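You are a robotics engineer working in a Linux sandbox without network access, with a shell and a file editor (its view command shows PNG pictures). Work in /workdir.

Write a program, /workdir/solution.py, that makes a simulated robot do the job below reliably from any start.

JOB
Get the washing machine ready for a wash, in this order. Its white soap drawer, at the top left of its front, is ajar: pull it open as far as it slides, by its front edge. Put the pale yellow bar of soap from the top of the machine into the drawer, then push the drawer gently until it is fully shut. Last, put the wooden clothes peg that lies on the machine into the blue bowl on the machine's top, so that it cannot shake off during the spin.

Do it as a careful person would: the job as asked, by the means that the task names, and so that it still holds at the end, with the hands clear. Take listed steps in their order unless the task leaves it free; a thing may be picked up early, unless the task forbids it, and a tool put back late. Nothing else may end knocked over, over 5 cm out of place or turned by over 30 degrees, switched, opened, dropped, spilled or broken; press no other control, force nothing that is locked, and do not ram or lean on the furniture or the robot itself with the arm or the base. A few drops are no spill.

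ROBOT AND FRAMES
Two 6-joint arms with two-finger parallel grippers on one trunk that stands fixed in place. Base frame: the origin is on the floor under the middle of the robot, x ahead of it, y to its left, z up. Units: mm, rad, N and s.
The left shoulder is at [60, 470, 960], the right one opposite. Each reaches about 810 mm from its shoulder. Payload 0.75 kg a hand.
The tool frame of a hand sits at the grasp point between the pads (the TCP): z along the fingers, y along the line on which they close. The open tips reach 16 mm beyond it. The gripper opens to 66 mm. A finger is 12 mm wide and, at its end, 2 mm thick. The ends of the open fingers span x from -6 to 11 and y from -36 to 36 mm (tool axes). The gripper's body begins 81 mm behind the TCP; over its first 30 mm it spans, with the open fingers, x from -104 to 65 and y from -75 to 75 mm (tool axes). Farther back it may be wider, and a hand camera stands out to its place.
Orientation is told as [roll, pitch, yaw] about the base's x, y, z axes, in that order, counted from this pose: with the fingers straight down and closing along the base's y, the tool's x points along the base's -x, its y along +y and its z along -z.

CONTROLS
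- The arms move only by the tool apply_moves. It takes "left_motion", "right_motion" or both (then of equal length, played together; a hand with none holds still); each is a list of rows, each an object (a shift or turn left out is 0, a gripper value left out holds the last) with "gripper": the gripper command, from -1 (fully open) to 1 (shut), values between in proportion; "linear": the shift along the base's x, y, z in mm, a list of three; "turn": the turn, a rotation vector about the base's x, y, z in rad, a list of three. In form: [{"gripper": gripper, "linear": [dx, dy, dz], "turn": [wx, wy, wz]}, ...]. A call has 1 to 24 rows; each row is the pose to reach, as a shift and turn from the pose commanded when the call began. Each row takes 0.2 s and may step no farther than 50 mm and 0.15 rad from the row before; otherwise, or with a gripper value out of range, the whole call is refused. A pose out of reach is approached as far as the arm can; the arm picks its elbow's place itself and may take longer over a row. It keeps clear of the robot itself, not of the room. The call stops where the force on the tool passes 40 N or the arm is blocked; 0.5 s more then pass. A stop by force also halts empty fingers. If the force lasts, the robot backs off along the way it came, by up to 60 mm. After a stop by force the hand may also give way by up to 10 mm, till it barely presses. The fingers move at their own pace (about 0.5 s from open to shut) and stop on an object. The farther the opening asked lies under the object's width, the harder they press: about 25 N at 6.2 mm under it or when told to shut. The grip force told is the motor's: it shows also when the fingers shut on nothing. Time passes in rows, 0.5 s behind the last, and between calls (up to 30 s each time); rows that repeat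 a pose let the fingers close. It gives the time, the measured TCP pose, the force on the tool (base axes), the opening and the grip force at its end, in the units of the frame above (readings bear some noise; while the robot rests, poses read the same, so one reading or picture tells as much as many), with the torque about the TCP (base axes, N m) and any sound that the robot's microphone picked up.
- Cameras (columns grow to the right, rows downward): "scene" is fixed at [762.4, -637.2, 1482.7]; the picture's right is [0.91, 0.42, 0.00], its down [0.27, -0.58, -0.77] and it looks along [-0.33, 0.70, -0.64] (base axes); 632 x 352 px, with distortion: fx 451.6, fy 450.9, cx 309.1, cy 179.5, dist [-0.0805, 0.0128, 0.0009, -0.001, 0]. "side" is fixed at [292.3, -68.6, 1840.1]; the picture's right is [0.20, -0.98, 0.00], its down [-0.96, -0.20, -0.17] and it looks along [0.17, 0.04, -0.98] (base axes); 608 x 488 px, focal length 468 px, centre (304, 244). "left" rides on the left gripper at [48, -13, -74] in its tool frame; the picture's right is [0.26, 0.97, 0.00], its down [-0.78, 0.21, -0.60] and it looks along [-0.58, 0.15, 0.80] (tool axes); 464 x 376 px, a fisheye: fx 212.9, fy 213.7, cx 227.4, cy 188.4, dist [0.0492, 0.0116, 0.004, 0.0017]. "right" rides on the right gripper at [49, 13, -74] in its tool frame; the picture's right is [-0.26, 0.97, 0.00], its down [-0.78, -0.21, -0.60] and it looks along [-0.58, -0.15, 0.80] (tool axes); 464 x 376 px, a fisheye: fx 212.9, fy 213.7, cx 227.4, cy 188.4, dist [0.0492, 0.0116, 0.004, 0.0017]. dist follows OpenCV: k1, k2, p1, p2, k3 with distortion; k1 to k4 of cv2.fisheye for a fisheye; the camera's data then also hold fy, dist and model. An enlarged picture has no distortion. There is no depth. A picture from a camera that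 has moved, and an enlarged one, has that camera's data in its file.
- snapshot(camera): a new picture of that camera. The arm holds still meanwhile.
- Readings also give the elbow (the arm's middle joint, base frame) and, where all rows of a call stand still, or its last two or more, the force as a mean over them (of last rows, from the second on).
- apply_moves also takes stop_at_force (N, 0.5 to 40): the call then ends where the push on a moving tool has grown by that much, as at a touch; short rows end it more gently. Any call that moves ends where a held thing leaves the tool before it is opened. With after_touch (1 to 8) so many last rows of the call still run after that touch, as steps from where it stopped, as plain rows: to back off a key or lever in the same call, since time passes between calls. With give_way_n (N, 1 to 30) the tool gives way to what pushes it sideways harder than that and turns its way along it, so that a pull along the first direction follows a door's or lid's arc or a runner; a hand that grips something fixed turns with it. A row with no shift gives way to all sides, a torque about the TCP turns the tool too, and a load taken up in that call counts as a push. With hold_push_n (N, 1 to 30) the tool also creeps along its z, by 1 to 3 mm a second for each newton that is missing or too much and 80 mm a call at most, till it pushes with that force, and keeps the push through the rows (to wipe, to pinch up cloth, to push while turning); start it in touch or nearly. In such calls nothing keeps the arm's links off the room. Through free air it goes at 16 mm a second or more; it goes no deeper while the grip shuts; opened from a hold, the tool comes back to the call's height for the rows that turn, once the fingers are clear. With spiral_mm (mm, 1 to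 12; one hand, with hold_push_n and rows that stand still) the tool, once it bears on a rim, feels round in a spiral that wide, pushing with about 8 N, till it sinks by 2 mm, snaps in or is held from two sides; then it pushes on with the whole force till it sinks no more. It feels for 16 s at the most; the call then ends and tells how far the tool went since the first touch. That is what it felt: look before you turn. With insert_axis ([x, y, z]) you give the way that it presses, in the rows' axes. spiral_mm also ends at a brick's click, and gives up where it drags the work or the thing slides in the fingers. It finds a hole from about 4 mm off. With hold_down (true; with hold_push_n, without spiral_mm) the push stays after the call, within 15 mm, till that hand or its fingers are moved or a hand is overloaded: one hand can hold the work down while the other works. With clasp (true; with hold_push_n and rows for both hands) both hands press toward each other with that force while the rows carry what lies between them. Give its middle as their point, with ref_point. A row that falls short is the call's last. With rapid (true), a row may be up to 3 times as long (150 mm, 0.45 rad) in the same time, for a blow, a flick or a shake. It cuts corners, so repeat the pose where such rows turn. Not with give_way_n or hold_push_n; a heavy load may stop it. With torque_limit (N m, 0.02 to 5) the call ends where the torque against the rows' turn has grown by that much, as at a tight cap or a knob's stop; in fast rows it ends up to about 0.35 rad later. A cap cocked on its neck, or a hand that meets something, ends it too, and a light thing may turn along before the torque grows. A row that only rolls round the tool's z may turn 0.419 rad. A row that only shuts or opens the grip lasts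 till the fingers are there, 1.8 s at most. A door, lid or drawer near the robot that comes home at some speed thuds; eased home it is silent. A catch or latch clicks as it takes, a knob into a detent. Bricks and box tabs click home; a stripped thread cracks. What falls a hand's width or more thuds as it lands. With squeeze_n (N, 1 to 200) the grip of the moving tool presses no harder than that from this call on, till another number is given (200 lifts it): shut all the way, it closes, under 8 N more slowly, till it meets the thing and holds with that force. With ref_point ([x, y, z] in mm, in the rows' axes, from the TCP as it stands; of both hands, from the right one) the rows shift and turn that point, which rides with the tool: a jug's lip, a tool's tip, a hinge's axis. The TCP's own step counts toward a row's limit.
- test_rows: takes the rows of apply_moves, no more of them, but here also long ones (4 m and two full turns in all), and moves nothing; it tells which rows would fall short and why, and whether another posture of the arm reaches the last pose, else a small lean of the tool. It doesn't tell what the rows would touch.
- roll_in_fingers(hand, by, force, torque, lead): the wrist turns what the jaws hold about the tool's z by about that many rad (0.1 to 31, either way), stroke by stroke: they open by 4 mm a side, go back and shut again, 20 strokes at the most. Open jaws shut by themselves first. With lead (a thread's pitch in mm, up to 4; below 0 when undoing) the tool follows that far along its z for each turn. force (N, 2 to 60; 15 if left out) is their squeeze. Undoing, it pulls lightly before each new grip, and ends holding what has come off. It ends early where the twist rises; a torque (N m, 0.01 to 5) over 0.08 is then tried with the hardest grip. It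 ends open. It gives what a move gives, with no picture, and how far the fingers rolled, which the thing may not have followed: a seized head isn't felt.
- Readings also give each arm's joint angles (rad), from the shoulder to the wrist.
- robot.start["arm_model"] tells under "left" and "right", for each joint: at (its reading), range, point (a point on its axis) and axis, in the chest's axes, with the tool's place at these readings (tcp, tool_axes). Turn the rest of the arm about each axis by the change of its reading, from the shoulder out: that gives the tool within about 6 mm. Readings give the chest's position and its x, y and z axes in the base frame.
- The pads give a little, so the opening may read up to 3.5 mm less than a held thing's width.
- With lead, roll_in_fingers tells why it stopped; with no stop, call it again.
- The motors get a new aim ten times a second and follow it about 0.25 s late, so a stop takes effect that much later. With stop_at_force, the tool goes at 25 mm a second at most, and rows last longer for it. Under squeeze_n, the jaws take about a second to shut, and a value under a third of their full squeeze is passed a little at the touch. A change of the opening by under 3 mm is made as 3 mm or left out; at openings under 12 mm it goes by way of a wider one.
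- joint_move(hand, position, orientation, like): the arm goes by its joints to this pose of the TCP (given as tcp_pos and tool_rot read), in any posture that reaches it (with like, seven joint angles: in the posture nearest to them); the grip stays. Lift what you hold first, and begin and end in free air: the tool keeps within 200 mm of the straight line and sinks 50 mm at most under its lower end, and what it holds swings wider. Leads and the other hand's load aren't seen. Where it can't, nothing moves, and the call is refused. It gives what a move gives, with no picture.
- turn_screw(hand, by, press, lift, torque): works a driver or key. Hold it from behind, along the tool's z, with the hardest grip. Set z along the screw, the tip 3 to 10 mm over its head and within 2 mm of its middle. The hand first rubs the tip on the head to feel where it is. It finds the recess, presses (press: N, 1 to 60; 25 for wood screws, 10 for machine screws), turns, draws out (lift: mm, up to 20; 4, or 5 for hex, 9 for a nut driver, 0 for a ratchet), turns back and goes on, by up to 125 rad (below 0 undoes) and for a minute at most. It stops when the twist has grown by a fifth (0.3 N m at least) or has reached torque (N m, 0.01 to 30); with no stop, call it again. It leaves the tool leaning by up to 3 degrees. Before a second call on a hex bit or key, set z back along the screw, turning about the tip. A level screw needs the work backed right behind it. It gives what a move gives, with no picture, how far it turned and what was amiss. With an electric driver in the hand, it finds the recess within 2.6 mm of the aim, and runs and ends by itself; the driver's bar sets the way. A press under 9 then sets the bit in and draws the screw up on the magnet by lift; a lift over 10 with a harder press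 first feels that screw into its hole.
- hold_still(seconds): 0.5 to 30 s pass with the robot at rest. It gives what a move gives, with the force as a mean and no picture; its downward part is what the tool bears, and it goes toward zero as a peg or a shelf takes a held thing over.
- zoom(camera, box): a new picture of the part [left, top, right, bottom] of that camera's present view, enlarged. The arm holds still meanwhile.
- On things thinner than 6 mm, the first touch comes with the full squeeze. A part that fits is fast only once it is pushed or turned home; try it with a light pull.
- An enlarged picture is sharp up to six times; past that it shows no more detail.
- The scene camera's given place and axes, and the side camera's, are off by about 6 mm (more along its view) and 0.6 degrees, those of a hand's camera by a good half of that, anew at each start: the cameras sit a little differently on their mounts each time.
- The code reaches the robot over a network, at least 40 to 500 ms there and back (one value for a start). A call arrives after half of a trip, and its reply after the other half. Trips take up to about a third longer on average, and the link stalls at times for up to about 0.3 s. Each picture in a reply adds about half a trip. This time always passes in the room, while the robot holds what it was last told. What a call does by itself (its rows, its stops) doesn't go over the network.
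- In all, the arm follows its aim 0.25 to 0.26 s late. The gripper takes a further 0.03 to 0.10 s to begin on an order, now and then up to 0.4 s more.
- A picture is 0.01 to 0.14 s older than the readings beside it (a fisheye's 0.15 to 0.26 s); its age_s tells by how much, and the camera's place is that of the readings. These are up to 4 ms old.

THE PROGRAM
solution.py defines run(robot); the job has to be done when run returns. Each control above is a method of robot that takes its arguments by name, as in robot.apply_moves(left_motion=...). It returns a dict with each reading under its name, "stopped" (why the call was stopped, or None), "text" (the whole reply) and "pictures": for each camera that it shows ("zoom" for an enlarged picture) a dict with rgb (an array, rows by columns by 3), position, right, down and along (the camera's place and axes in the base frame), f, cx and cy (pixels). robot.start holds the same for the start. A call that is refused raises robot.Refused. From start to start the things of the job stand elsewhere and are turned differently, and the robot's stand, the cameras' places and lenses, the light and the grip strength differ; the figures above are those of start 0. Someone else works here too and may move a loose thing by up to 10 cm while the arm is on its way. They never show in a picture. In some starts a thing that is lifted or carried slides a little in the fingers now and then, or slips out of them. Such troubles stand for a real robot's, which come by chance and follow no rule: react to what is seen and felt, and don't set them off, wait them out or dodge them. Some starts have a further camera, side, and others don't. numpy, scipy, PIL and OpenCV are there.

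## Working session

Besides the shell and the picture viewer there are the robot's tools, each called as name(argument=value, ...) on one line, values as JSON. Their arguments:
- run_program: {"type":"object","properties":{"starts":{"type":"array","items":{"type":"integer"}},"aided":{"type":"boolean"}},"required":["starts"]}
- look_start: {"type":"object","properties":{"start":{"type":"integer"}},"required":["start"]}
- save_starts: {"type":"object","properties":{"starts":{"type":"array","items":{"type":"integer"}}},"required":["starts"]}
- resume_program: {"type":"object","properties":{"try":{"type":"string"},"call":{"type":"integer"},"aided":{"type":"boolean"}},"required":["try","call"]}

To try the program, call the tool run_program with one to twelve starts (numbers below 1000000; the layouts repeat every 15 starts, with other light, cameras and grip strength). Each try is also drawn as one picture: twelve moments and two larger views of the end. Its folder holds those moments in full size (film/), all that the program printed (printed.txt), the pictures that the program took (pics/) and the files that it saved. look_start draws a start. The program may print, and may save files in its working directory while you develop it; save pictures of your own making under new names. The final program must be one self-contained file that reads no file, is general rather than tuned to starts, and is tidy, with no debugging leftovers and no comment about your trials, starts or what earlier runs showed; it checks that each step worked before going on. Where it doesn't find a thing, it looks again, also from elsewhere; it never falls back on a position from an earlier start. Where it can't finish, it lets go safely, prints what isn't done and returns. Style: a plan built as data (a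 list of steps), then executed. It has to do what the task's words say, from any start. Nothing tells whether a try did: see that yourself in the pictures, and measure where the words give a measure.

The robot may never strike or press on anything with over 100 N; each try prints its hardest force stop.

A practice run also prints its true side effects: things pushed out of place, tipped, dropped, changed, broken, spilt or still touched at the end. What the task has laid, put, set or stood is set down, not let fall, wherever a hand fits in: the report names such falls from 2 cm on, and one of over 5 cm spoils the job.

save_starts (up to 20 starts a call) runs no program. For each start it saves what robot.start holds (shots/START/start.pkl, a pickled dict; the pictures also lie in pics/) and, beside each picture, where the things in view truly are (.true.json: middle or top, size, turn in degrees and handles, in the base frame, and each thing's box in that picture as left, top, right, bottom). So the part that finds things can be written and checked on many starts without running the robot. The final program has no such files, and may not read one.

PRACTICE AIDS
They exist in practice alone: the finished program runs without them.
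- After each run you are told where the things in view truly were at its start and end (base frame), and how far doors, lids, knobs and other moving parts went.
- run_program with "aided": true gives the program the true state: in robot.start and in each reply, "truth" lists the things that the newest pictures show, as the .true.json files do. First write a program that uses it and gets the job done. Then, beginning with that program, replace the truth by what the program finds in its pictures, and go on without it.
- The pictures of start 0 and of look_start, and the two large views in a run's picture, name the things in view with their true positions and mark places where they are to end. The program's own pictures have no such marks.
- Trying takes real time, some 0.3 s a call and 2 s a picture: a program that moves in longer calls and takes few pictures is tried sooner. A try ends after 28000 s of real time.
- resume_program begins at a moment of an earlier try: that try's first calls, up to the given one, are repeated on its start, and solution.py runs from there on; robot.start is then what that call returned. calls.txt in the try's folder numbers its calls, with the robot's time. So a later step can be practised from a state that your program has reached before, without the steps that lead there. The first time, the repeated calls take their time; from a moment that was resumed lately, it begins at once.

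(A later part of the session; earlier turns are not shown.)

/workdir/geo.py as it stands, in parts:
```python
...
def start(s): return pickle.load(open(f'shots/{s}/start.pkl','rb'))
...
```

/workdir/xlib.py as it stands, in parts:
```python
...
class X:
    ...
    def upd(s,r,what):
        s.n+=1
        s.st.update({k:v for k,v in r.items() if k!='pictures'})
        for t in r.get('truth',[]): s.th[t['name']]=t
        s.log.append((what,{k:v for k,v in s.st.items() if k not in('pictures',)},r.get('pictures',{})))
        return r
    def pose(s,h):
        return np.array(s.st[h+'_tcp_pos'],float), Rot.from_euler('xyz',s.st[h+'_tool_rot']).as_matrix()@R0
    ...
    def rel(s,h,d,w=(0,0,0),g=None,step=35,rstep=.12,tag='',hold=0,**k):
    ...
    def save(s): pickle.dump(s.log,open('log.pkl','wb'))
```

View /workdir/view/a.png

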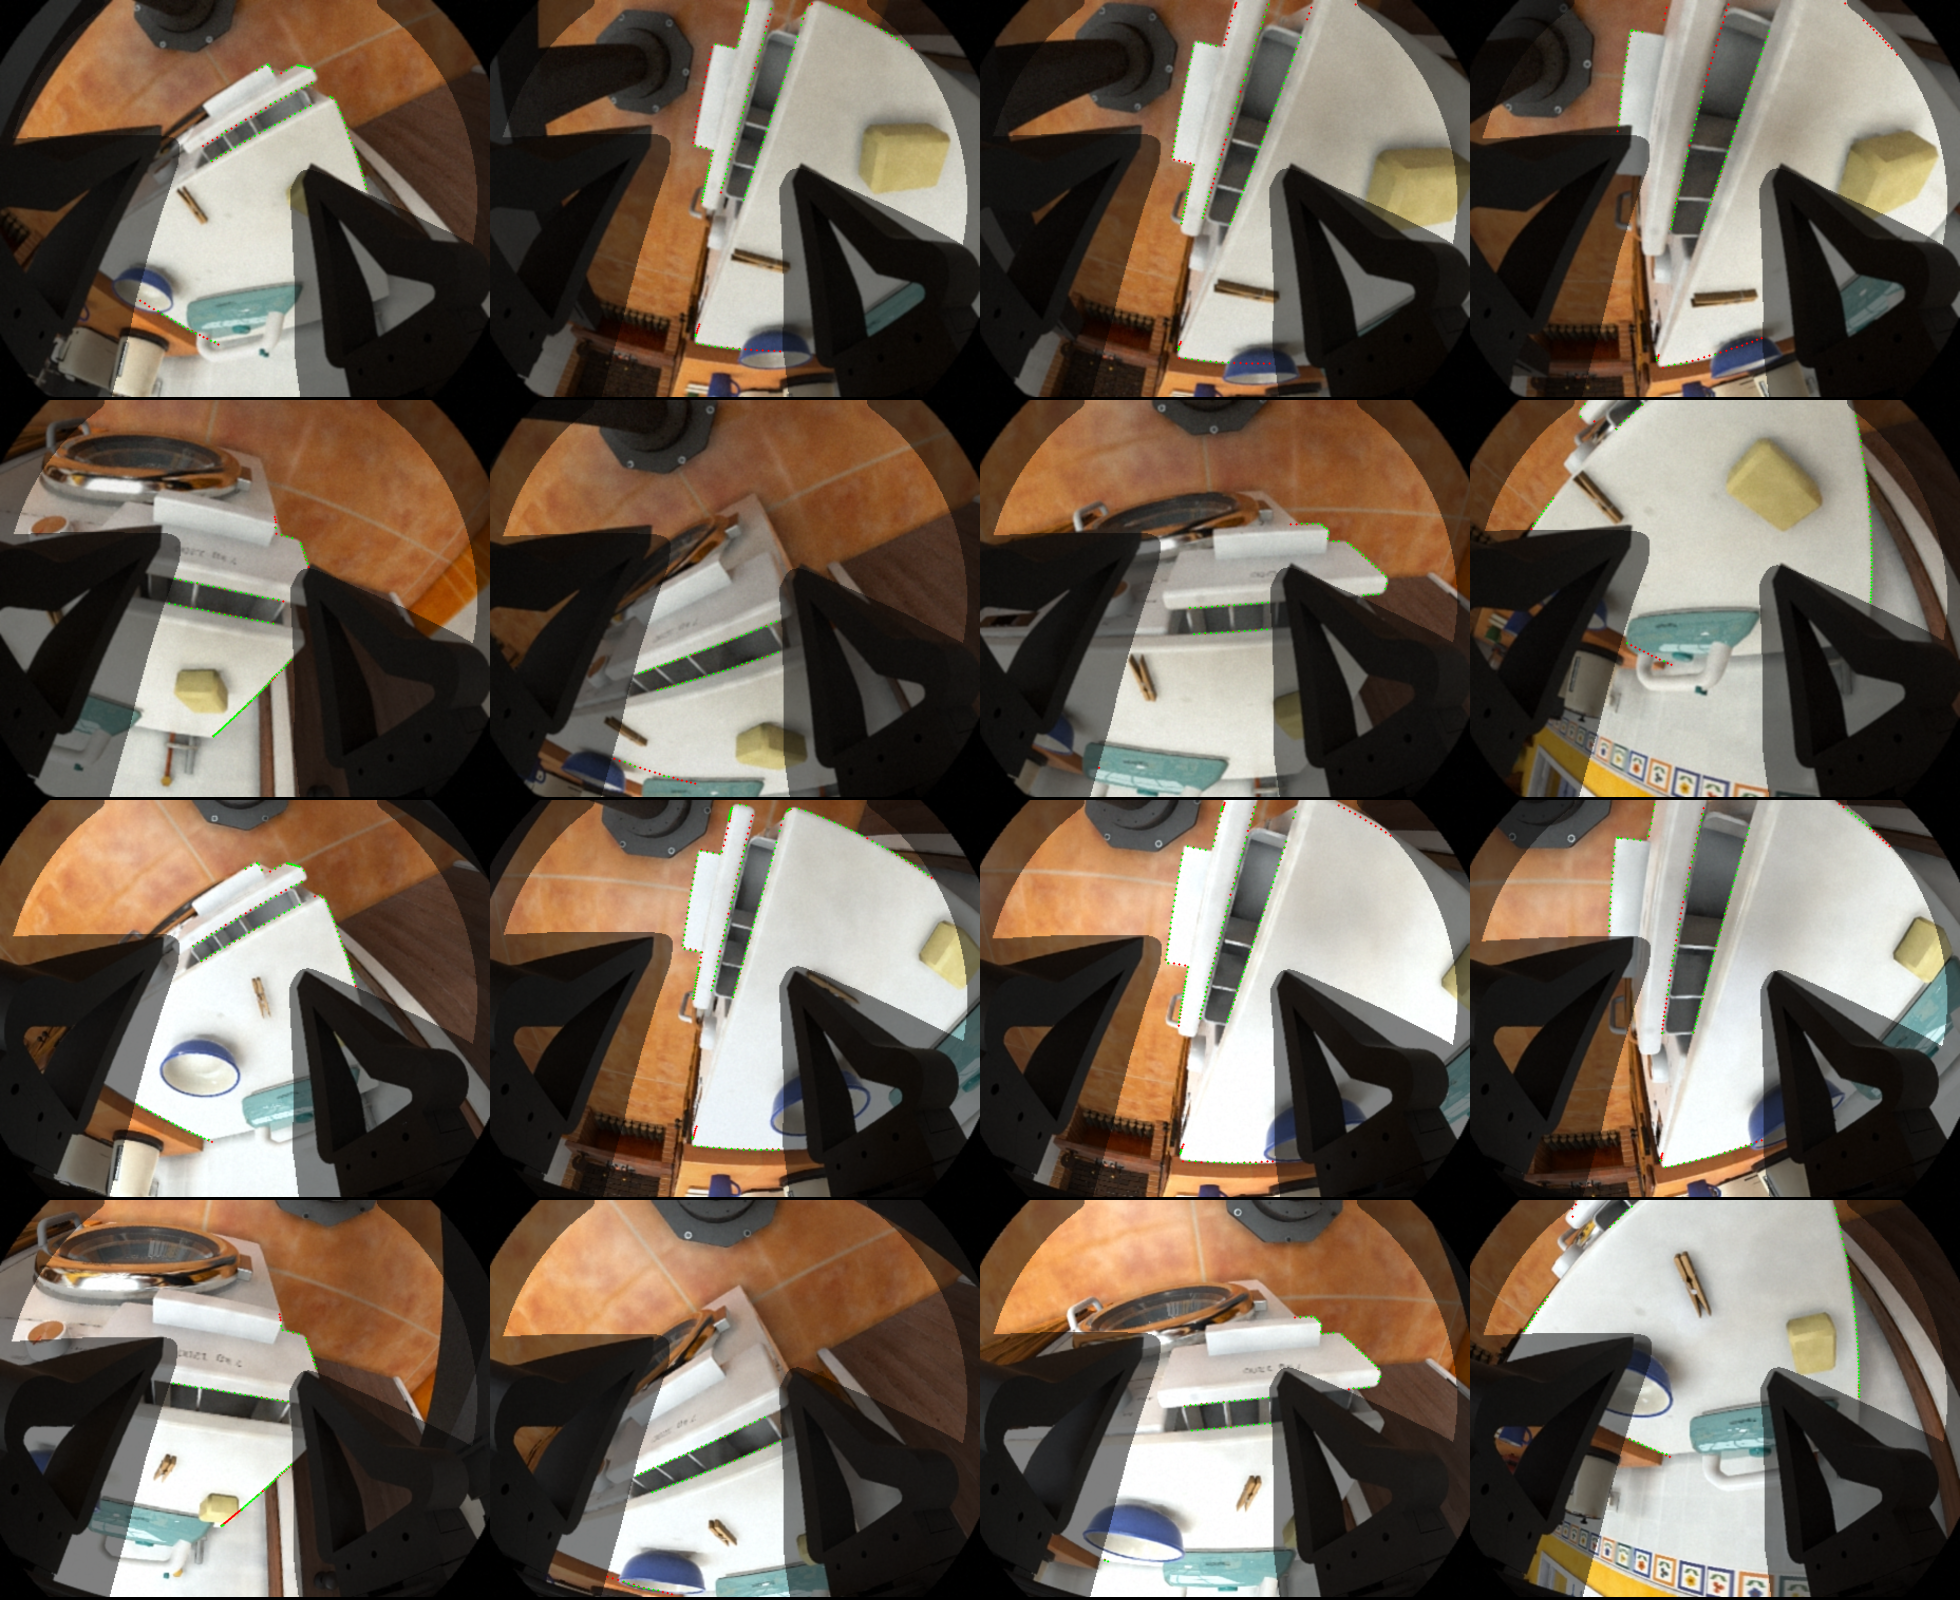

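```bash
cd /workdir; cat > kin.py <<'E'
import numpy as np
from scipy.spatial.transform import Rotation as Rot
R0=np.diag([-1.,1,-1])
def rv(v): return Rot.from_rotvec(np.array(v,float)).as_matrix()
def Rz(a): return rv([0,0,a])
def Ry(a): return rv([0,a,0])
SG={'left':-1,'right':1}
def sh(h): return np.array([60,-470*SG[h],960.])
def fk(h,q):
    s=SG[h]; B=Rz(s*q[0]); F=B@Ry(q[1]+q[2]); R=F@Rz(s*q[3])@Ry(q[4])@Rz(s*q[5])
    return sh(h)+B@Ry(q[1])@np.array([60,0,300.])+F[:,2]*300+R[:,2]*200,R
def ik(h,p,R):
    s=SG[h]; w=p-200*R[:,2]-sh(h); yaw=np.arctan2(w[1],w[0]); r=np.hypot(w[0],w[1]); d=np.linalg.norm(w); L=np.hypot(60,300); a0=np.arctan2(60,300)
    bend=np.arccos(np.clip((d*d-L*L-9e4)/(2*L*300),-1,1)); up=np.arctan2(r,w[2])-np.arctan2(300*np.sin(bend),L+300*np.cos(bend))
    M=(Rz(yaw)@Ry(up+bend)).T@R
    return np.array([s*yaw,up-a0,bend+a0,s*np.arctan2(M[1,2],M[0,2]),np.arccos(M[2,2]),s*np.arctan2(M[2,1],-M[2,0])])
def jac(h,q):
    p,R=fk(h,q); J=[]
    for i in range(6):
        p2,R2=fk(h,q+np.eye(6)[i]*1e-5); J.append(np.r_[(p2-p)/1e3,Rot.from_matrix(R2@R.T).as_rotvec()]/1e-5)
    return np.array(J).T
def qm(st,h): return np.delete(np.array(st[h+'_joint angles']),2)
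def tool(st,h): return np.array(st[h+'_tcp_pos'],float),Rot.from_euler('xyz',st[h+'_tool_rot']).as_matrix()@R0
E
cat > t2.py <<'E'
from kin import *
import pickle
np.set_printoptions(suppress=True,linewidth=200)
for run,s in (('005_start3',3),('005_start14',14)):
    log=pickle.load(open(f'runs/{run}/log.pkl','rb')); st=pickle.load(open(f'shots/{s}/start.pkl','rb')); h='left'
    p,R=tool(st,h); ql=qm(st,h)
    for what,st,pics in log:
        if what[0]!='move': continue
        p=p+what[2]; R=rv(what[3])@R; q=qm(st,h); qc=ik(h,p,R); qi=ik(h,*tool(st,h))
        tau=jac(h,q).T@np.r_[st[h+'_force'],st[h+'_torque']]
        print('dq',np.round((q-ql)*1e3).astype(int),'c-m',np.round((qc-qi)*1e3).astype(int),'tau',np.round(tau,2),'fkerr',np.round(fk(h,q)[0]-tool(st,h)[0],1)); ql=q
    print()
E
python3 t2.py
```

```text
dq [-187  663 -965   18  300 -958] c-m [  6  -1   0 -16  -8  -9] tau [ 0.11  1.1   2.24 -0.09  2.85  0.1 ] fkerr [ 0.3 -0.1 -0.5]
dq [  0  12 -33 -11   4 -16] c-m [ 11 -27  58 -21 -34  -1] tau [ 0.06 -1.48 -0.76  0.11  0.02 -0.04] fkerr [ 0.2 -0.2 -0.5]
dq [ -31  -45  436    2 -360 -811] c-m [  4 -38  45 -20 -47  -2] tau [ 0.02 -2.68 -4.93  0.09 -3.88  0.01] fkerr [ 0.  -0.4 -0.3]
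dq [ -5  -7  23  -5 -24 -18] c-m [  5 -50  27 -21 -34   9] tau [ 0.23 -2.62 -7.16  0.1  -6.37 -0.01] fkerr [-0.2 -0.5 -0.5]
dq [  -2  -21  192   -4 -185    9] c-m [  8 -42  20 -21 -36  15] tau [-0.37 -1.49 -6.58 -0.07 -5.57 -0.01] fkerr [ 0.4  0.2 -0.6]
dq [ 0 -2 -2  0 -4  2] c-m [  9 -27   5 -18 -32  14] tau [-0.18  3.69  3.74  0.04  1.63 -0.02] fkerr [ 0.7 -0.2 -0.2]
dq [  84 -105  316 -256 -377  174] c-m [ 13 -37  16 -39 -29  38] tau [ 0.58 -0.63 -6.01 -0.29 -4.46  0.03] fkerr [ 0.3 -1.   0.2]
dq [  5 -12  12 -14  -7  21] c-m [ 11 -38  15 -36 -22  34] tau [ 0.66 -0.81 -5.85 -0.21 -4.33  0.08] fkerr [ 0.7 -0.2 -0.2]
dq [  96  -92   60   43  164 1632] c-m [  4 -23  -9   0  11  14] tau [ 0.53  0.21 -4.82 -0.37 -4.18 -0.04] fkerr [ 0.4 -0.3 -0.5]
dq [ -7 -42  85  42 -92  -2] c-m [ -3 -22 -11   4   3  -3] tau [ 0.67 -0.39 -5.25 -0.25 -3.66 -0.01] fkerr [-0.3 -0.5 -1. ]
dq [ -201   -93   196   231     7 -1071] c-m [  6 -21  -1 -17  -4  10] tau [-0.08 -0.04 -5.18 -0.07 -3.93 -0.02] fkerr [ 0.2 -0.5 -0.2]
dq [ 11  -3  22 -37 -25  10] c-m [ 13 -22   1 -26 -12  25] tau [-0.14 -0.05 -5.13  0.07 -3.37  0.02] fkerr [ 0.5 -0.3 -0.5]
dq [ 192  364 -747  -38  358  632] c-m [  3  18 -31  -7  14  10] tau [-0.57  2.84  6.36 -0.09  4.88  0.02] fkerr [ 0.3 -0.2  0.4]
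dq [ -6  21 -16  24   4   5] c-m [-2 14 -7 -1  3 -3] tau [ 0.56 -3.48 -2.61  0.09 -0.62  0.01] fkerr [ 0.4  0.  -0.7]
dq [-291  -82  -20   47 -250 -738] c-m [  2 -28 -23 -13  -5   2] tau [ 0.5   3.67  2.23  0.04  0.6  -0.01] fkerr [ 0.3 -0.3 -0.3]
dq [  0  -3 -74   4  12  -9] c-m [  4 -55  16 -21 -17  11] tau [-0.28  1.88 -1.04 -0.18 -2.02 -0.01] fkerr [ 0.3 -0.4 -0.4]
dq [ 0 -2 -8  1 -1  0] c-m [  3 -40   3 -21  -4  10] tau [ 0.82  4.19  3.51  0.06  1.46 -0.05] fkerr [-0.1 -0.9 -1.2]
dq [ -4  -2 -20   0  12  -3] c-m [  4 -30   7 -22 -10  10] tau [0.82 5.06 5.43 0.16 3.14 0.03] fkerr [ 0.3 -0.5 -0.4]
dq [-3  0 -8  0  7 -4] c-m [  3 -20  -3 -21  -8  11] tau [0.4  4.09 4.81 0.01 3.   0.05] fkerr [ 0.7 -0.  -0.6]
dq [0 0 0 0 0 0] c-m [  6 -31  18 -22 -18  13] tau [ 0.13  0.91  0.44  0.01 -0.06  0.01] fkerr [ 0.5 -0.  -0.9]
dq [ 0  0 14  0 -4  2] c-m [  8 -42  22 -21 -21  13] tau [-0.57 -2.23 -5.95 -0.04 -5.2   0.06] fkerr [ 0.1  0.1 -0.4]
dq [ 0  0 12  0 -7  0] c-m [ 11 -50  24 -22 -22  15] tau [-0.76 -2.83 -7.19 -0.04 -6.17  0.02] fkerr [ 0.6 -0.2 -0.1]
dq [2 0 5 0 0 2] c-m [  8 -47   9 -21 -13  13] tau [-0.46  3.06  0.74 -0.09 -0.95 -0.02] fkerr [ 0.3 -0.2 -0.7]
dq [ 0 -1 -2  0  6  0] c-m [  8 -45  -1 -21  -8  14] tau [ 0.25  4.    2.16  0.11  0.07 -0.  ] fkerr [ 0.2  0.  -0.2]
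dq [ 0  0 -8  0  7  0] c-m [  8 -42  -1 -21  -9  13] tau [-0.08  3.92  1.85 -0.06 -0.24  0.01] fkerr [ 0.3 -0.  -1.1]
dq [ 0  0  0  0 -2  0] c-m [  8 -45  12 -21 -17  13] tau [-0.52 -2.36 -6.76 -0.06 -5.99 -0.02] fkerr [ 0.2 -0.  -1.4]
dq [  0  -6  17   0 -14   0] c-m [  8 -42   4 -21 -12  13] tau [ 0.38 -1.89 -6.83  0.25 -6.21  0.01] fkerr [ 0.4 -0.3 -0.4]
dq [ 0 -5 14  0 -9  0] c-m [  9 -37  -2 -23  -9  16] tau [ 0.15 -2.08 -7.16  0.18 -6.42  0.01] fkerr [ 0.4 -0.2 -0.9]
dq [ 0 -2  5  0 -7  0] c-m [  9 -38   1 -22  -9  13] tau [-0.21 -2.33 -7.    0.06 -6.08 -0.02] fkerr [ 0.5 -0.2  0.4]
dq [ 0  0  9  0 -7  0] c-m [  9 -39   3 -22 -10  14] tau [-0.55 -2.64 -7.27 -0.02 -6.15  0.02] fkerr [ 0.3 -0.  -0.4]
dq [0 0 0 0 0 0] c-m [  9 -39   3 -22 -10  13] tau [-0.16 -2.44 -6.85  0.14 -5.84  0.05] fkerr [ 0.4 -0.  -0.5]
dq [0 0 0 0 0 0] c-m [  8 -38   2 -22 -10  13] tau [-0.86 -1.55 -5.88 -0.14 -5.28  0.  ] fkerr [ 0.5 -0.  -0.6]

dq [ -286   269   -54   476  -344 -2174] c-m [  0 -12  15  -3 -28 -13] tau [ 2.17  2.01  6.07 -0.72  3.64 -0.  ] fkerr [ 0.3 -0.4 -0.8]
dq [  0   1  -4   0 -15 -23] c-m [  1 -25  32  -6 -39  -5] tau [-0.61 -1.79 -3.1   0.47 -1.33 -0.01] fkerr [-0.  -0.3 -0.1]
dq [   3    0   12  -29    5 1593] c-m [  6 -10 -15 -10   4   6] tau [ 0.77  2.43  3.95 -0.59  1.71 -0.04] fkerr [ 0.4 -0.1 -0.2]
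dq [ 0  0 -3 21 -4  0] c-m [  4 -23  -6  -4 -10  -6] tau [ 0.25  2.96  3.17 -0.79  1.31 -0.03] fkerr [ 0.2 -0.3 -0.3]
dq [ 342  432 -951 -489  620  627] c-m [  3  35 -80  -2  42   6] tau [ 0.13  3.32  5.24  0.2   5.19 -0.05] fkerr [ 0.1 -0.7 -1.1]
dq [-3 15  5 21  5 33] c-m [  0  16 -44   0  24   5] tau [-0.06  1.02  2.1  -0.08  2.31 -0.03] fkerr [-0.5 -0.4 -0.2]
dq [ -63 -110  553   14 -413 -836] c-m [  2 -25 -16 -12   7  -5] tau [ 0.3  -2.21 -7.59  0.18 -5.86  0.04] fkerr [ 0.4 -0.7 -0.2]
dq [ -2  -5 -19  -5   8 -19] c-m [  6 -43  -3 -19  -4   5] tau [0.7  4.16 2.52 0.33 0.05 0.05] fkerr [ 0.3 -0.2 -0.4]
dq [   7   -9  176  -14 -193   16] c-m [  3 -32   2 -14  -8   5] tau [ 0.03 -1.59 -6.93  0.07 -5.09 -0.04] fkerr [ 0.1 -0.2 -0.9]
dq [ 0 -1  5  5 -9  0] c-m [  1 -12 -14 -13   4   1] tau [ 0.42  0.05 -1.93  0.06 -1.53 -0.01] fkerr [ 0.2 -0.2 -0.5]
dq [ 101   55  -12 -293   17  150] c-m [  8  11 -21 -24  10  18] tau [-1.65  2.68  6.72  0.4   4.39 -0.02] fkerr [ 0.6 -0.4 -0.6]
dq [  7  16   0 -16   2  28] c-m [  8  19 -33 -15  19  12] tau [-1.01  1.24  4.97  0.46  3.73 -0.01] fkerr [ 0.4  0.3 -0.3]
dq [  95   66 -197  107  148 1612] c-m [ -4   6 -18  16   4   1] tau [-1.19  3.09  7.36  0.1   5.42 -0.05] fkerr [ 0.5 -0.6 -0.5]
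dq [  1   0  28   7 -29   9] c-m [ -8 -27   6  19  -9  -7] tau [ 0.9  -2.35 -5.99 -0.34 -4.38 -0.04] fkerr [ 0.4 -0.1  0.2]
dq [ -50 -317  579  225 -320 -864] c-m [ -4 -22  -6   8   4 -13] tau [ 0.44 -0.58 -5.96  0.12 -3.86 -0.03] fkerr [-0.2 -0.9  0.2]
dq [  5  -9  18 -20 -24  -2] c-m [  1 -22  -5  -2   0   0] tau [-0.31 -0.65 -5.74  0.03 -3.61  0.03] fkerr [ 0.1  0.1 -0.4]
dq [  -40   648 -1276   -29   613   384] c-m [  -6   40 -102    8   48    8] tau [ 0.28  1.87  2.75  0.15  3.21 -0.05] fkerr [-0.2 -0.5 -1. ]
dq [ -5  10 -26   7   8   7] c-m [-11  34 -67  21  38  13] tau [ 0.44 -0.05  1.2   0.2   2.21 -0.04] fkerr [-0.4 -0.4 -0.7]
dq [-180 -689 1035 -292 -586 -527] c-m [ -4  -2 -44   1  31   2] tau [ 1.5  -1.44 -6.25 -0.14 -4.24  0.08] fkerr [ 0.3 -0.1 -0.6]
dq [  0 -34  17 -21  -9  -2] c-m [  1  -1 -46   1  31  10] tau [ 0.94  0.03 -4.71 -0.21 -3.66 -0.01] fkerr [ 0.1 -0.9 -0.6]
dq [ 0 -1  0 -3  0  2] c-m [ -3   5 -55   5  33   4] tau [-0.1   2.87  0.98  0.24 -0.61  0.05] fkerr [ 0.6 -0.5 -0.2]
dq [-2  0  0  0  0  0] c-m [ -4  10 -61   6  33   1] tau [0.89 2.3  1.39 0.56 0.04 0.04] fkerr [ 0.8 -0.2 -0.8]
dq [-2  0 -8  0  2 -3] c-m [ -6  15 -60   7  32   2] tau [-0.94  3.63  5.21  0.44  2.38  0.04] fkerr [ 0.6 -0.1 -1.3]
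dq [ 0  0 -2  0  2  0] c-m [ -2   9 -50   7  31   4] tau [ 0.01  1.99  1.5   0.21  0.13 -0.02] fkerr [ 0.1  0.  -1.2]
dq [ 2 -2 -2  0  0  0] c-m [  0   4 -41   5  29   9] tau [-0.05 -0.1  -2.62 -0.38 -2.17 -0.03] fkerr [ 0.  -0.5  0.3]
dq [4 0 5 0 0 3] c-m [ -1  -1 -36   4  24   8] tau [ 0.77 -0.56 -5.45 -0.37 -4.15  0.01] fkerr [ 0.2 -0.5 -0.2]
dq [1 0 0 0 1 0] c-m [ -2  -1 -43   4  30   7] tau [ 0.57  0.61 -3.88 -0.21 -3.59 -0.01] fkerr [ 0.3 -0.6 -0.2]
dq [0 0 0 0 6 0] c-m [ -3  -1 -49   6  31   4] tau [ 0.88  1.92 -1.47  0.21 -2.28  0.  ] fkerr [ 0.2 -0.4 -0.4]
dq [ 0 -2  0  0  7  0] c-m [ -2   0 -56   5  33   3] tau [-0.88  3.64  3.2   0.26  0.71  0.02] fkerr [ 0.1 -0.3  0.4]
dq [ 0  0  0  0 -2  0] c-m [ -3   1 -48   5  26   5] tau [ 0.2   0.77 -1.96 -0.13 -1.69  0.04] fkerr [ 0.1 -0.2 -0.3]
dq [ 0  0  0  0 -2  0] c-m [ -2   1 -41   3  21   9] tau [ 0.65  1.36 -1.24  0.14 -1.39  0.04] fkerr [ 0.1 -0.3 -0.5]
dq [ 0  0  4  0 -9  2] c-m [ -3   2 -40   4  23   7] tau [ 0.88 -1.04 -5.54 -0.34 -3.72  0.02] fkerr [ 0.4 -0.4 -0.8]
dq [ 0 -1  5 -2 -5  3] c-m [ -3   3 -40   4  21   7] tau [ 1.2  -1.49 -5.87 -0.31 -3.8  -0.  ] fkerr [ 0.7 -0.3 -0.3]
dq [ 0  0  2  0 -3  0] c-m [ -3   5 -37   4  22   8] tau [ 0.78 -1.09 -5.27 -0.35 -3.47  0.02] fkerr [ 0.5 -0.1 -0.7]
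dq [0 0 1 0 0 0] c-m [ -3   6 -38   4  22   8] tau [ 0.35 -1.04 -4.96 -0.48 -3.27 -0.01] fkerr [ 0.4 -0.  -1. ]
dq [0 0 0 0 0 0] c-m [ -3   6 -38   3  22   8] tau [ 0.67 -1.43 -4.92 -0.39 -3.1  -0.02] fkerr [ 0.5 -0.  -0.9]
```

```bash
cd /workdir; cat > body.py <<'E'
def run(robot):
    x=X(robot); h='left'
    x.show=lambda *a,**k:None
    c=[*x.pose(h)]
    def rep(tag):
        p,R=x.pose(h); st=x.st
        print(f'{tag:34s} t{st["t"]:6.1f} m-c',np.round(p-c[0],1),np.round(np.degrees(Rot.from_matrix(R@c[1].T).as_rotvec()),1),'F',st[h+'_force'],'q',np.delete(st[h+'_joint angles'],2),st['stopped'] or '')
    def mv(d,w=(0,0,0),**k):
        x.rel(h,d,w,**k); c[0]=c[0]+d; c[1]=rv(w)@c[1]; rep(f'{d} {k}')
    def hs(t=.5): x.upd(robot.hold_still(seconds=t),('hold',)); rep('hold')
    np.set_printoptions(suppress=True,linewidth=200)
    try:
        mv([150,-40,-130]); hs(); hs(2); mv([0,0,0]); mv([0,0,0]);
        mv([0,0,60]); hs(); mv([0,0,0]); mv([0,0,-60]); hs(); mv([0,0,0])
        mv([0,0,60],hold=4); mv([0,0,0]); mv([0,0,-60],hold=4); mv([0,0,0])
        mv([0,0,60],step=5); mv([0,0,0]); mv([0,0,-60],step=5); mv([0,0,0])
        mv([0,0,20],step=2); mv([0,0,0]); mv([0,0,-20],step=2); mv([0,0,0])
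        mv([-80,80,0]); mv([0,0,0]); mv([80,-80,0]); mv([0,0,0])
        mv([-80,80,0],step=6); mv([0,0,0]); mv([80,-80,0],step=6); mv([0,0,0])
        mv([-80,-80,0]); mv([0,0,0]); mv([80,80,0]); mv([0,0,0])
        mv([0,0,0],[.4,0,0]); mv([0,0,0]); mv([0,0,0],[-.4,0,0]); mv([0,0,0])
        for i in range(4): mv([0,0,5])
        for i in range(4): mv([0,0,-5])
    finally: x.save()
E
cat xlib.py body.py > solution.py
```

```text
(no output)
```

run_program(starts=[3], aided=true)

```text
start 3: the program ran to its end; ended at 63 s after 47 calls; force stops 0; side effects: none; picture: runs/006_start3/film.png
truly, at the start (base frame, mm): washing machine soap drawer middle [507.0, 56.0, 770.0], slid to 40.0 (shut 0.0, open 200.0); home-made soap bar middle [579.0, 87.0, 867.0], turned 23.0 degrees; clothes peg middle [508.0, -80.0, 855.0], turned -6.0 degrees; bowl middle [617.0, -312.0, 877.0], turned -174.0 degrees; washing machine program dial middle [456.0, -125.0, 776.0], turned to -0.0 degrees (shut 0.0, open 315.0)
truly, at the end (base frame, mm): washing machine soap drawer middle [507.0, 56.0, 770.0], slid to 40.0 (shut 0.0, open 200.0); home-made soap bar middle [579.0, 87.0, 867.0], turned 23.0 degrees; clothes peg middle [508.0, -80.0, 855.0], turned -6.0 degrees; bowl middle [617.0, -312.0, 877.0], turned -174.0 degrees; washing machine program dial middle [456.0, -125.0, 776.0], turned to -0.0 degrees (shut 0.0, open 315.0)
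truly, parts that move: washing machine soap drawer slides from 0 (shut) to 200 (open) mm: 40 at the start, 40 to 40 on the way, 40 at the end; washing machine program dial turns from 0 (shut) to 315 (open) degrees: -0 at the start, -0 to -0 on the way, -0 at the end
31] 
[0, 0, 0] {}                       t  47.5 m-c [-2.9  2.2  0.7] [-0.2 -0.1  0. ] F [-16.2, 16.7, -5.7] q [ 0.833  0.611  0.997 -0.002  1.541  0.831] 
[-80, -80, 0] {}                   t  48.9 m-c [0.4 7.4 1.7] [-0.1 -0.2  0. ] F [-13.8, 22.4, -6.1] q [ 1.035  0.684  0.866 -0.002  1.6    1.033] 
[0, 0, 0] {}                       t  49.7 m-c [0.3 6.7 1.6] [-0.1 -0.2  0. ] F [-12.1, 21.9, -6.9] q [ 1.037  0.686  0.862 -0.002  1.602  1.035] 
[80, 80, 0] {}                     t  51.1 m-c [ -1.8  -2.8 -17.9] [1.3 1.2 0.1] F [18.6, -19.4, 3.5] q [ 0.838  0.667  0.962 -0.002  1.553  0.838] 
[0, 0, 0] {}                       t  51.9 m-c [ -1.4  -2.4 -18. ] [ 1.2  1.2 -0. ] F [17.3, -20.7, 2.4] q [ 0.836  0.667  0.963 -0.002  1.552  0.836] 
[0, 0, 0] {}                       t  53.4 m-c [-1.1  1.9 -0.7] [-2.5  0.4 -0.2] F [-3.8, 9.0, 1.2] q [ 0.911  1.042  0.241 -0.255  2.143  0.799] 
[0, 0, 0] {}                       t  54.2 m-c [-1.   1.8 -0.4] [-2.6  0.3 -0.2] F [-3.0, 5.0, 2.1] q [ 0.911  1.044  0.234 -0.255  2.145  0.798] 
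[0, 0, 0] {}                       t  55.7 m-c [ -2.2   1.5 -16.9] [-0.6  0.9  0.2] F [17.1, -20.2, 2.9] q [0.826 0.628 1.028 0.016 1.501 0.827] 
[0, 0, 0] {}                       t  56.5 m-c [ -2.9   2.2 -16.7] [-0.9  1.2  0.3] F [17.5, -20.4, 2.4] q [0.824 0.623 1.037 0.023 1.497 0.826] 
[0, 0, 5] {}                       t  57.3 m-c [ -3.9   3.1 -21.2] [-0.6  1.5  0.3] F [-1.2, 0.3, -7.9] q [0.824 0.623 1.035 0.024 1.504 0.826] 
[0, 0, 5] {}                       t  58.1 m-c [ -3.    2.9 -19.6] [-0.7  1.4  0.3] F [-1.3, 2.4, -7.9] q [0.822 0.621 1.014 0.024 1.525 0.826] 
[0, 0, 5] {}                       t  58.9 m-c [ -2.8   2.4 -19.9] [-0.7  1.4  0.3] F [-2.2, 1.0, -7.5] q [0.822 0.621 1.    0.024 1.539 0.826] 
[0, 0, 5] {}                       t  59.7 m-c [ -2.4   2.5 -18.9] [-0.8  1.3  0.3] F [-3.1, 1.3, -8.2] q [0.822 0.621 0.981 0.024 1.557 0.826] 
[0, 0, -5] {}                      t  60.5 m-c [ -1.5   1.6 -15.1] [-1.   1.1  0.3] F [16.8, -18.5, 3.6] q [0.822 0.62  0.984 0.024 1.548 0.826] 
[0, 0, -5] {}                      t  61.3 m-c [ -1.8   2.1 -16.5] [-1.   1.1  0.3] F [16.9, -19.3, 3.2] q [0.822 0.62  1.007 0.024 1.527 0.826] 
[0, 0, -5] {}                      t  62.1 m-c [ -1.5   2.  -14.3] [-1.1  1.   0.3] F [15.9, -17.8, 3.6] q [0.822 0.62  1.016 0.024 1.513 0.826] 
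[0, 0, -5] {}                      t  63.0 m-c [ -2.1   2.8 -16.4] [-1.1  1.1  0. ] F [17.0, -18.1, 2.3] q [0.822 0.62  1.04  0.024 1.492 0.819]
```

```bash
cd /workdir; cat runs/006*/printed.txt
```

```text
[150, -40, -130] {}                t   1.8 m-c [-3.5  4.4  0.4] [ 0.1  0.2 -0. ] F [-14.2, 15.5, -3.8] q [ 0.831  0.609  1.002 -0.002  1.546  0.831] 
hold                               t   2.9 m-c [-2.1  3.7  0.3] [ 0.1  0.1 -0. ] F [-15.0, 14.3, -3.2] q [ 0.829  0.614  0.995 -0.002  1.545  0.829] 
hold                               t   5.5 m-c [-1.6  3.5  0.5] [ 0.1  0.1 -0. ] F [-12.3, 12.0, -2.2] q [ 0.829  0.614  0.993 -0.002  1.545  0.829] 
[0, 0, 0] {}                       t   6.5 m-c [-1.5  3.5  0.2] [-0.1 -0.   0. ] F [-11.0, 11.7, -2.0] q [ 0.829  0.616  0.993 -0.002  1.545  0.829] 
[0, 0, 0] {}                       t   7.3 m-c [-1.3  3.5  0.2] [-0.1 -0.   0. ] F [-10.1, 10.5, -2.3] q [ 0.829  0.616  0.993 -0.002  1.545  0.829] 
[0, 0, 60] {}                      t   8.3 m-c [-1.9  3.7  0.7] [-0.2 -0.1  0. ] F [-16.9, 19.6, -9.4] q [ 0.829  0.632  0.763 -0.002  1.756  0.829] 
hold                               t   9.4 m-c [-1.9  3.5  1.7] [-0.2 -0.1  0. ] F [-17.5, 19.8, -8.7] q [ 0.831  0.634  0.754 -0.002  1.761  0.829] 
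[0, 0, 0] {}                       t  10.2 m-c [-1.9  3.4  1.8] [-0.2 -0.1  0. ] F [-15.6, 19.0, -9.0] q [ 0.831  0.634  0.754 -0.002  1.761  0.829] 
[0, 0, -60] {}                     t  11.2 m-c [-0.7  1.9 -6.9] [ 0.6  0.7 -0. ] F [14.6, -12.7, 3.8] q [ 0.831  0.639  0.976 -0.002  1.555  0.831] 
hold                               t  12.3 m-c [-1.3  2.1 -8.8] [ 0.7  0.8 -0. ] F [14.1, -14.2, 4.3] q [ 0.831  0.639  0.983 -0.002  1.552  0.831] 
[0, 0, 0] {}                       t  13.1 m-c [-1.4  2.1 -8.9] [ 0.7  0.8 -0. ] F [13.0, -13.6, 4.2] q [ 0.831  0.639  0.983 -0.002  1.552  0.831] 
[0, 0, 60] {'hold': 4}             t  14.9 m-c [-3.2  2.  -2.5] [-0.1 -0.   0. ] F [-15.5, 18.5, -8.7] q [ 0.834  0.634  0.768 -0.002  1.751  0.833] 
[0, 0, 0] {}                       t  15.7 m-c [-3.2  1.9 -2.4] [-0.1 -0.   0. ] F [-14.5, 17.2, -8.5] q [ 0.834  0.634  0.768 -0.002  1.751  0.833] 
[0, 0, -60] {'hold': 4}            t  17.5 m-c [ -3.3   2.4 -12.5] [1.  1.  0.1] F [15.2, -17.8, 2.8] q [ 0.833  0.639  0.995 -0.002  1.543  0.834] 
[0, 0, 0] {}                       t  18.3 m-c [ -3.3   2.5 -12.5] [1.  1.  0.1] F [14.4, -16.9, 2.6] q [ 0.833  0.639  0.997 -0.002  1.543  0.834] 
[0, 0, 60] {'step': 5}             t  21.3 m-c [-0.8  0.9  0.5] [-0.2 -0.1  0. ] F [-19.1, 20.0, -10.4] q [ 0.833  0.649  0.731 -0.002  1.77   0.831] 
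[0, 0, 0] {}                       t  22.1 m-c [-0.7  0.8  0.6] [-0.2 -0.1  0. ] F [-17.5, 19.8, -9.7] q [ 0.831  0.649  0.731 -0.002  1.77   0.831] 
[0, 0, -60] {'step': 5}            t  25.1 m-c [ -1.7   2.4 -17.7] [ 1.3  1.3 -0. ] F [19.3, -20.4, 1.9] q [ 0.831  0.653  0.986 -0.002  1.546  0.831] 
[0, 0, 0] {}                       t  25.9 m-c [ -1.8   2.4 -17.6] [ 1.3  1.3 -0. ] F [19.6, -19.3, 2.2] q [ 0.831  0.653  0.988 -0.002  1.545  0.831] 
[0, 0, 20] {'step': 2}             t  28.5 m-c [ -1.5   2.3 -18.9] [ 1.3  1.3 -0. ] F [-1.9, 2.8, -8.3] q [ 0.831  0.649  0.93  -0.002  1.606  0.831] 
[0, 0, 0] {}                       t  29.3 m-c [ -1.5   2.2 -18.5] [ 1.3  1.3 -0. ] F [-0.6, 1.7, -7.6] q [ 0.831  0.649  0.93  -0.002  1.606  0.831] 
[0, 0, -20] {'step': 2}            t  31.9 m-c [ -0.1   0.9 -10.3] [ 0.9  0.8 -0. ] F [13.7, -15.4, 3.3] q [ 0.831  0.649  0.969 -0.002  1.555  0.831] 
[0, 0, 0] {}                       t  32.7 m-c [ -0.1   0.9 -10.3] [ 0.9  0.8 -0. ] F [14.5, -14.8, 3.0] q [ 0.831  0.649  0.969 -0.002  1.555  0.831] 
[-80, 80, 0] {}                    t  34.1 m-c [ 1.1 -0.2 -8.1] [0.9 0.8 0.1] F [12.5, -11.4, 0.7] q [ 0.843  0.241  1.62  -0.002  1.311  0.845] 
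[0, 0, 0] {}                       t  34.9 m-c [-0.2  0.7 -8.4] [ 0.9  0.8 -0. ] F [12.4, -12.2, 0.8] q [ 0.843  0.239  1.627 -0.002  1.311  0.845] 
[80, -80, 0] {}                    t  36.3 m-c [-2.5  4.   0.5] [-0.2 -0.1  0. ] F [-15.8, 15.4, -5.6] q [ 0.829  0.607  1.004 -0.002  1.539  0.829] 
[0, 0, 0] {}                       t  37.1 m-c [-1.5  3.2  0.7] [-0.2 -0.1  0. ] F [-15.8, 17.7, -4.6] q [ 0.829  0.613  0.995 -0.002  1.543  0.829] 
[-80, 80, 0] {'step': 6}           t  41.5 m-c [ 0.9  2.6 -8.2] [0.9 0.8 0.1] F [12.0, -12.8, 1.3] q [ 0.84   0.236  1.628 -0.002  1.309  0.84 ] 
[0, 0, 0] {}                       t  42.3 m-c [ 0.6  2.9 -8.3] [0.9 0.8 0.1] F [11.4, -13.1, 0.0] q [ 0.84   0.236  1.63  -0.002  1.309  0.84 ] 
[80, -80, 0] {'step': 6}           t  46.7 m-c [-3.4  2.6  0.7] [-0.2 -0.1  0. ] F [-16.3, 16.5, -5.3] q [ 0.833  0.609  1.002 -0.002  1.539  0.831] 
[0, 0, 0] {}                       t  47.5 m-c [-2.9  2.2  0.7] [-0.2 -0.1  0. ] F [-16.2, 16.7, -5.7] q [ 0.833  0.611  0.997 -0.002  1.541  0.831] 
[-80, -80, 0] {}                   t  48.9 m-c [0.4 7.4 1.7] [-0.1 -0.2  0. ] F [-13.8, 22.4, -6.1] q [ 1.035  0.684  0.866 -0.002  1.6    1.033] 
[0, 0, 0] {}                       t  49.7 m-c [0.3 6.7 1.6] [-0.1 -0.2  0. ] F [-12.1, 21.9, -6.9] q [ 1.037  0.686  0.862 -0.002  1.602  1.035] 
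[80, 80, 0] {}                     t  51.1 m-c [ -1.8  -2.8 -17.9] [1.3 1.2 0.1] F [18.6, -19.4, 3.5] q [ 0.838  0.667  0.962 -0.002  1.553  0.838] 
[0, 0, 0] {}                       t  51.9 m-c [ -1.4  -2.4 -18. ] [ 1.2  1.2 -0. ] F [17.3, -20.7, 2.4] q [ 0.836  0.667  0.963 -0.002  1.552  0.836] 
[0, 0, 0] {}                       t  53.4 m-c [-1.1  1.9 -0.7] [-2.5  0.4 -0.2] F [-3.8, 9.0, 1.2] q [ 0.911  1.042  0.241 -0.255  2.143  0.799] 
[0, 0, 0] {}                       t  54.2 m-c [-1.   1.8 -0.4] [-2.6  0.3 -0.2] F [-3.0, 5.0, 2.1] q [ 0.911  1.044  0.234 -0.255  2.145  0.798] 
[0, 0, 0] {}                       t  55.7 m-c [ -2.2   1.5 -16.9] [-0.6  0.9  0.2] F [17.1, -20.2, 2.9] q [0.826 0.628 1.028 0.016 1.501 0.827] 
[0, 0, 0] {}                       t  56.5 m-c [ -2.9   2.2 -16.7] [-0.9  1.2  0.3] F [17.5, -20.4, 2.4] q [0.824 0.623 1.037 0.023 1.497 0.826] 
[0, 0, 5] {}                       t  57.3 m-c [ -3.9   3.1 -21.2] [-0.6  1.5  0.3] F [-1.2, 0.3, -7.9] q [0.824 0.623 1.035 0.024 1.504 0.826] 
[0, 0, 5] {}                       t  58.1 m-c [ -3.    2.9 -19.6] [-0.7  1.4  0.3] F [-1.3, 2.4, -7.9] q [0.822 0.621 1.014 0.024 1.525 0.826] 
[0, 0, 5] {}                       t  58.9 m-c [ -2.8   2.4 -19.9] [-0.7  1.4  0.3] F [-2.2, 1.0, -7.5] q [0.822 0.621 1.    0.024 1.539 0.826] 
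[0, 0, 5] {}                       t  59.7 m-c [ -2.4   2.5 -18.9] [-0.8  1.3  0.3] F [-3.1, 1.3, -8.2] q [0.822 0.621 0.981 0.024 1.557 0.826] 
[0, 0, -5] {}                      t  60.5 m-c [ -1.5   1.6 -15.1] [-1.   1.1  0.3] F [16.8, -18.5, 3.6] q [0.822 0.62  0.984 0.024 1.548 0.826] 
[0, 0, -5] {}                      t  61.3 m-c [ -1.8   2.1 -16.5] [-1.   1.1  0.3] F [16.9, -19.3, 3.2] q [0.822 0.62  1.007 0.024 1.527 0.826] 
[0, 0, -5] {}                      t  62.1 m-c [ -1.5   2.  -14.3] [-1.1  1.   0.3] F [15.9, -17.8, 3.6] q [0.822 0.62  1.016 0.024 1.513 0.826] 
[0, 0, -5] {}                      t  63.0 m-c [ -2.1   2.8 -16.4] [-1.1  1.1  0. ] F [17.0, -18.1, 2.3] q [0.822 0.62  1.04  0.024 1.492 0.819] 
```

```bash
cd /workdir; cat > t2.py <<'E'
from kin import *
import pickle,sys
np.set_printoptions(suppress=True,linewidth=200)
for run,s in (('006_start3',3),):
    log=pickle.load(open(f'runs/{run}/log.pkl','rb')); st=pickle.load(open(f'shots/{s}/start.pkl','rb')); h='left'
    p,R=tool(st,h); ql=qm(st,h); p[2]=1100; R=R0; cl=ik(h,p,R); print(np.round((ql-cl)*1e3))
    for what,st,pics in log:
        if what[0]!='move': continue
        p=p+what[2]; R=rv(what[3])@R; q=qm(st,h); qc=ik(h,p,R); qi=ik(h,*tool(st,h))
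        if not np.any(what[2]) and not np.any(what[3]): continue
        tau=jac(h,q).T@np.r_[st[h+'_force'],st[h+'_torque']]
        f=lambda v:' '.join(f'{int(round(a*1e3)):5d}' for a in v)
        print('dc',f(qc-cl),'| m-c',f(q-qc),'| tau',np.round(tau,1),what[2]); ql=q; cl=qc
E
python3 t2.py
```

```text
[  0.   5.  29.  -2. -22.  -2.]
dc  -211   463  -287     0  -176  -211 | m-c     0   -10    51    -2   -26     0 | tau [-0.   2.3  5.9  0.1  4.5  0. ] [ 150.  -40. -130.]
dc     0    40  -272     0   232     0 | m-c    -2   -26    84    -2   -48    -2 | tau [-0.4  3.1  6.3 -0.1  4.9 -0. ] [ 0.  0. 60.]
dc     0   -40   272     0  -232     0 | m-c     0    20    25    -2   -17     0 | tau [-1.1 -1.9 -4.9 -0.4 -3.6 -0.1] [  0.   0. -60.]
dc     0    40  -272     0   232     0 | m-c     3   -24    89    -2   -53     2 | tau [-0.5  2.9  5.9 -0.1  4.5 -0. ] [ 0.  0. 60.]
dc     0   -40   272     0  -232     0 | m-c     2    20    44    -2   -29     3 | tau [ 0.3 -1.5 -5.6  0.2 -4.3  0. ] [  0.   0. -60.]
dc     0    40  -272     0   232     0 | m-c     2    -9    52    -2   -34     0 | tau [0.3 3.5 6.7 0.1 5.2 0.1] [ 0.  0. 60.]
dc     0   -40   272     0  -232     0 | m-c     0    34    35    -2   -26     0 | tau [-0.3 -1.2 -6.4 -0.1 -5.3 -0. ] [  0.   0. -60.]
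dc     0     4   -73     0    69     0 | m-c     0    27    52    -2   -36     0 | tau [-0.2  3.9  2.7 -0.1  0.2 -0. ] [ 0.  0. 20.]
dc     0    -4    73     0   -69     0 | m-c     0    30    18    -2   -17     0 | tau [ 0.1 -1.6 -5.   0.1 -3.7  0. ] [  0.   0. -20.]
dc    13  -418   662     0  -244    13 | m-c    -1    40     8    -2   -17     1 | tau [-0.7 -0.1 -4.7 -0.3 -3.1 -0.1] [-80.  80.   0.]
dc   -13   418  -662     0   244   -13 | m-c    -2   -12    53    -2   -33    -2 | tau [0.6 2.7 6.1 0.3 4.2 0. ] [ 80. -80.   0.]
dc    13  -418   662     0  -244    13 | m-c    -4    35    16    -2   -19    -4 | tau [-0.1 -0.4 -5.1 -0.1 -3.2 -0. ] [-80.  80.   0.]
dc   -13   418  -662     0   244   -13 | m-c     2   -10    51    -2   -33     0 | tau [0.4 2.4 6.2 0.2 4.3 0.1] [ 80. -80.   0.]
dc   211    90  -159     0    69   211 | m-c    -7   -24    74    -2   -42    -9 | tau [ 0.3  2.9  6.6  0.1  4.9 -0. ] [-80. -80.   0.]
dc  -211   -90   159     0   -69  -211 | m-c     7    48    11    -2   -19     7 | tau [-0.5 -2.  -6.5 -0.1 -5.   0. ] [80. 80.  0.]
dc    90   433  -753  -295   624   -47 | m-c   -10   -10    44    40   -53    15 | tau [-1.6 -0.9  0.4 -0.5  1.5 -0. ] [0. 0. 0.]
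dc   -90  -433   753   295  -624    47 | m-c    -5     9    77    16   -71    -4 | tau [ 0.5 -1.8 -6.6  0.1 -5.1 -0. ] [0. 0. 0.]
dc     0     0   -17     0    17     0 | m-c    -7     4   101    24   -85    -5 | tau [ 0.3  3.8  2.3 -0.  -0.1  0. ] [0. 0. 5.]
dc     0     1   -18     0    17     0 | m-c    -9     1    98    24   -81    -5 | tau [-0.4  3.8  2.6 -0.3  0.2  0. ] [0. 0. 5.]
dc     0     1   -19     0    18     0 | m-c    -9     0   103    24   -85    -5 | tau [0.4 3.6 2.3 0.1 0.1 0. ] [0. 0. 5.]
dc     0     2   -19     0    18     0 | m-c    -9    -1   103    24   -85    -5 | tau [0.7 4.  2.8 0.2 0.3 0. ] [0. 0. 5.]
dc     0    -2    19     0   -18     0 | m-c    -9    -1    87    24   -76    -5 | tau [ 0.  -1.6 -6.  -0.  -4.7  0. ] [ 0.  0. -5.]
dc     0    -1    19     0   -18     0 | m-c    -9     0    91    24   -79    -5 | tau [ 0.3 -1.5 -6.2  0.1 -4.8  0. ] [ 0.  0. -5.]
dc     0    -1    18     0   -17     0 | m-c    -9     1    82    24   -76    -5 | tau [ 0.1 -1.8 -6.  -0.  -4.5  0. ] [ 0.  0. -5.]
dc     0     0    17     0   -17     0 | m-c    -9     1    89    24   -80   -12 | tau [-0.2 -1.2 -5.9 -0.1 -4.6  0. ] [ 0.  0. -5.]
```

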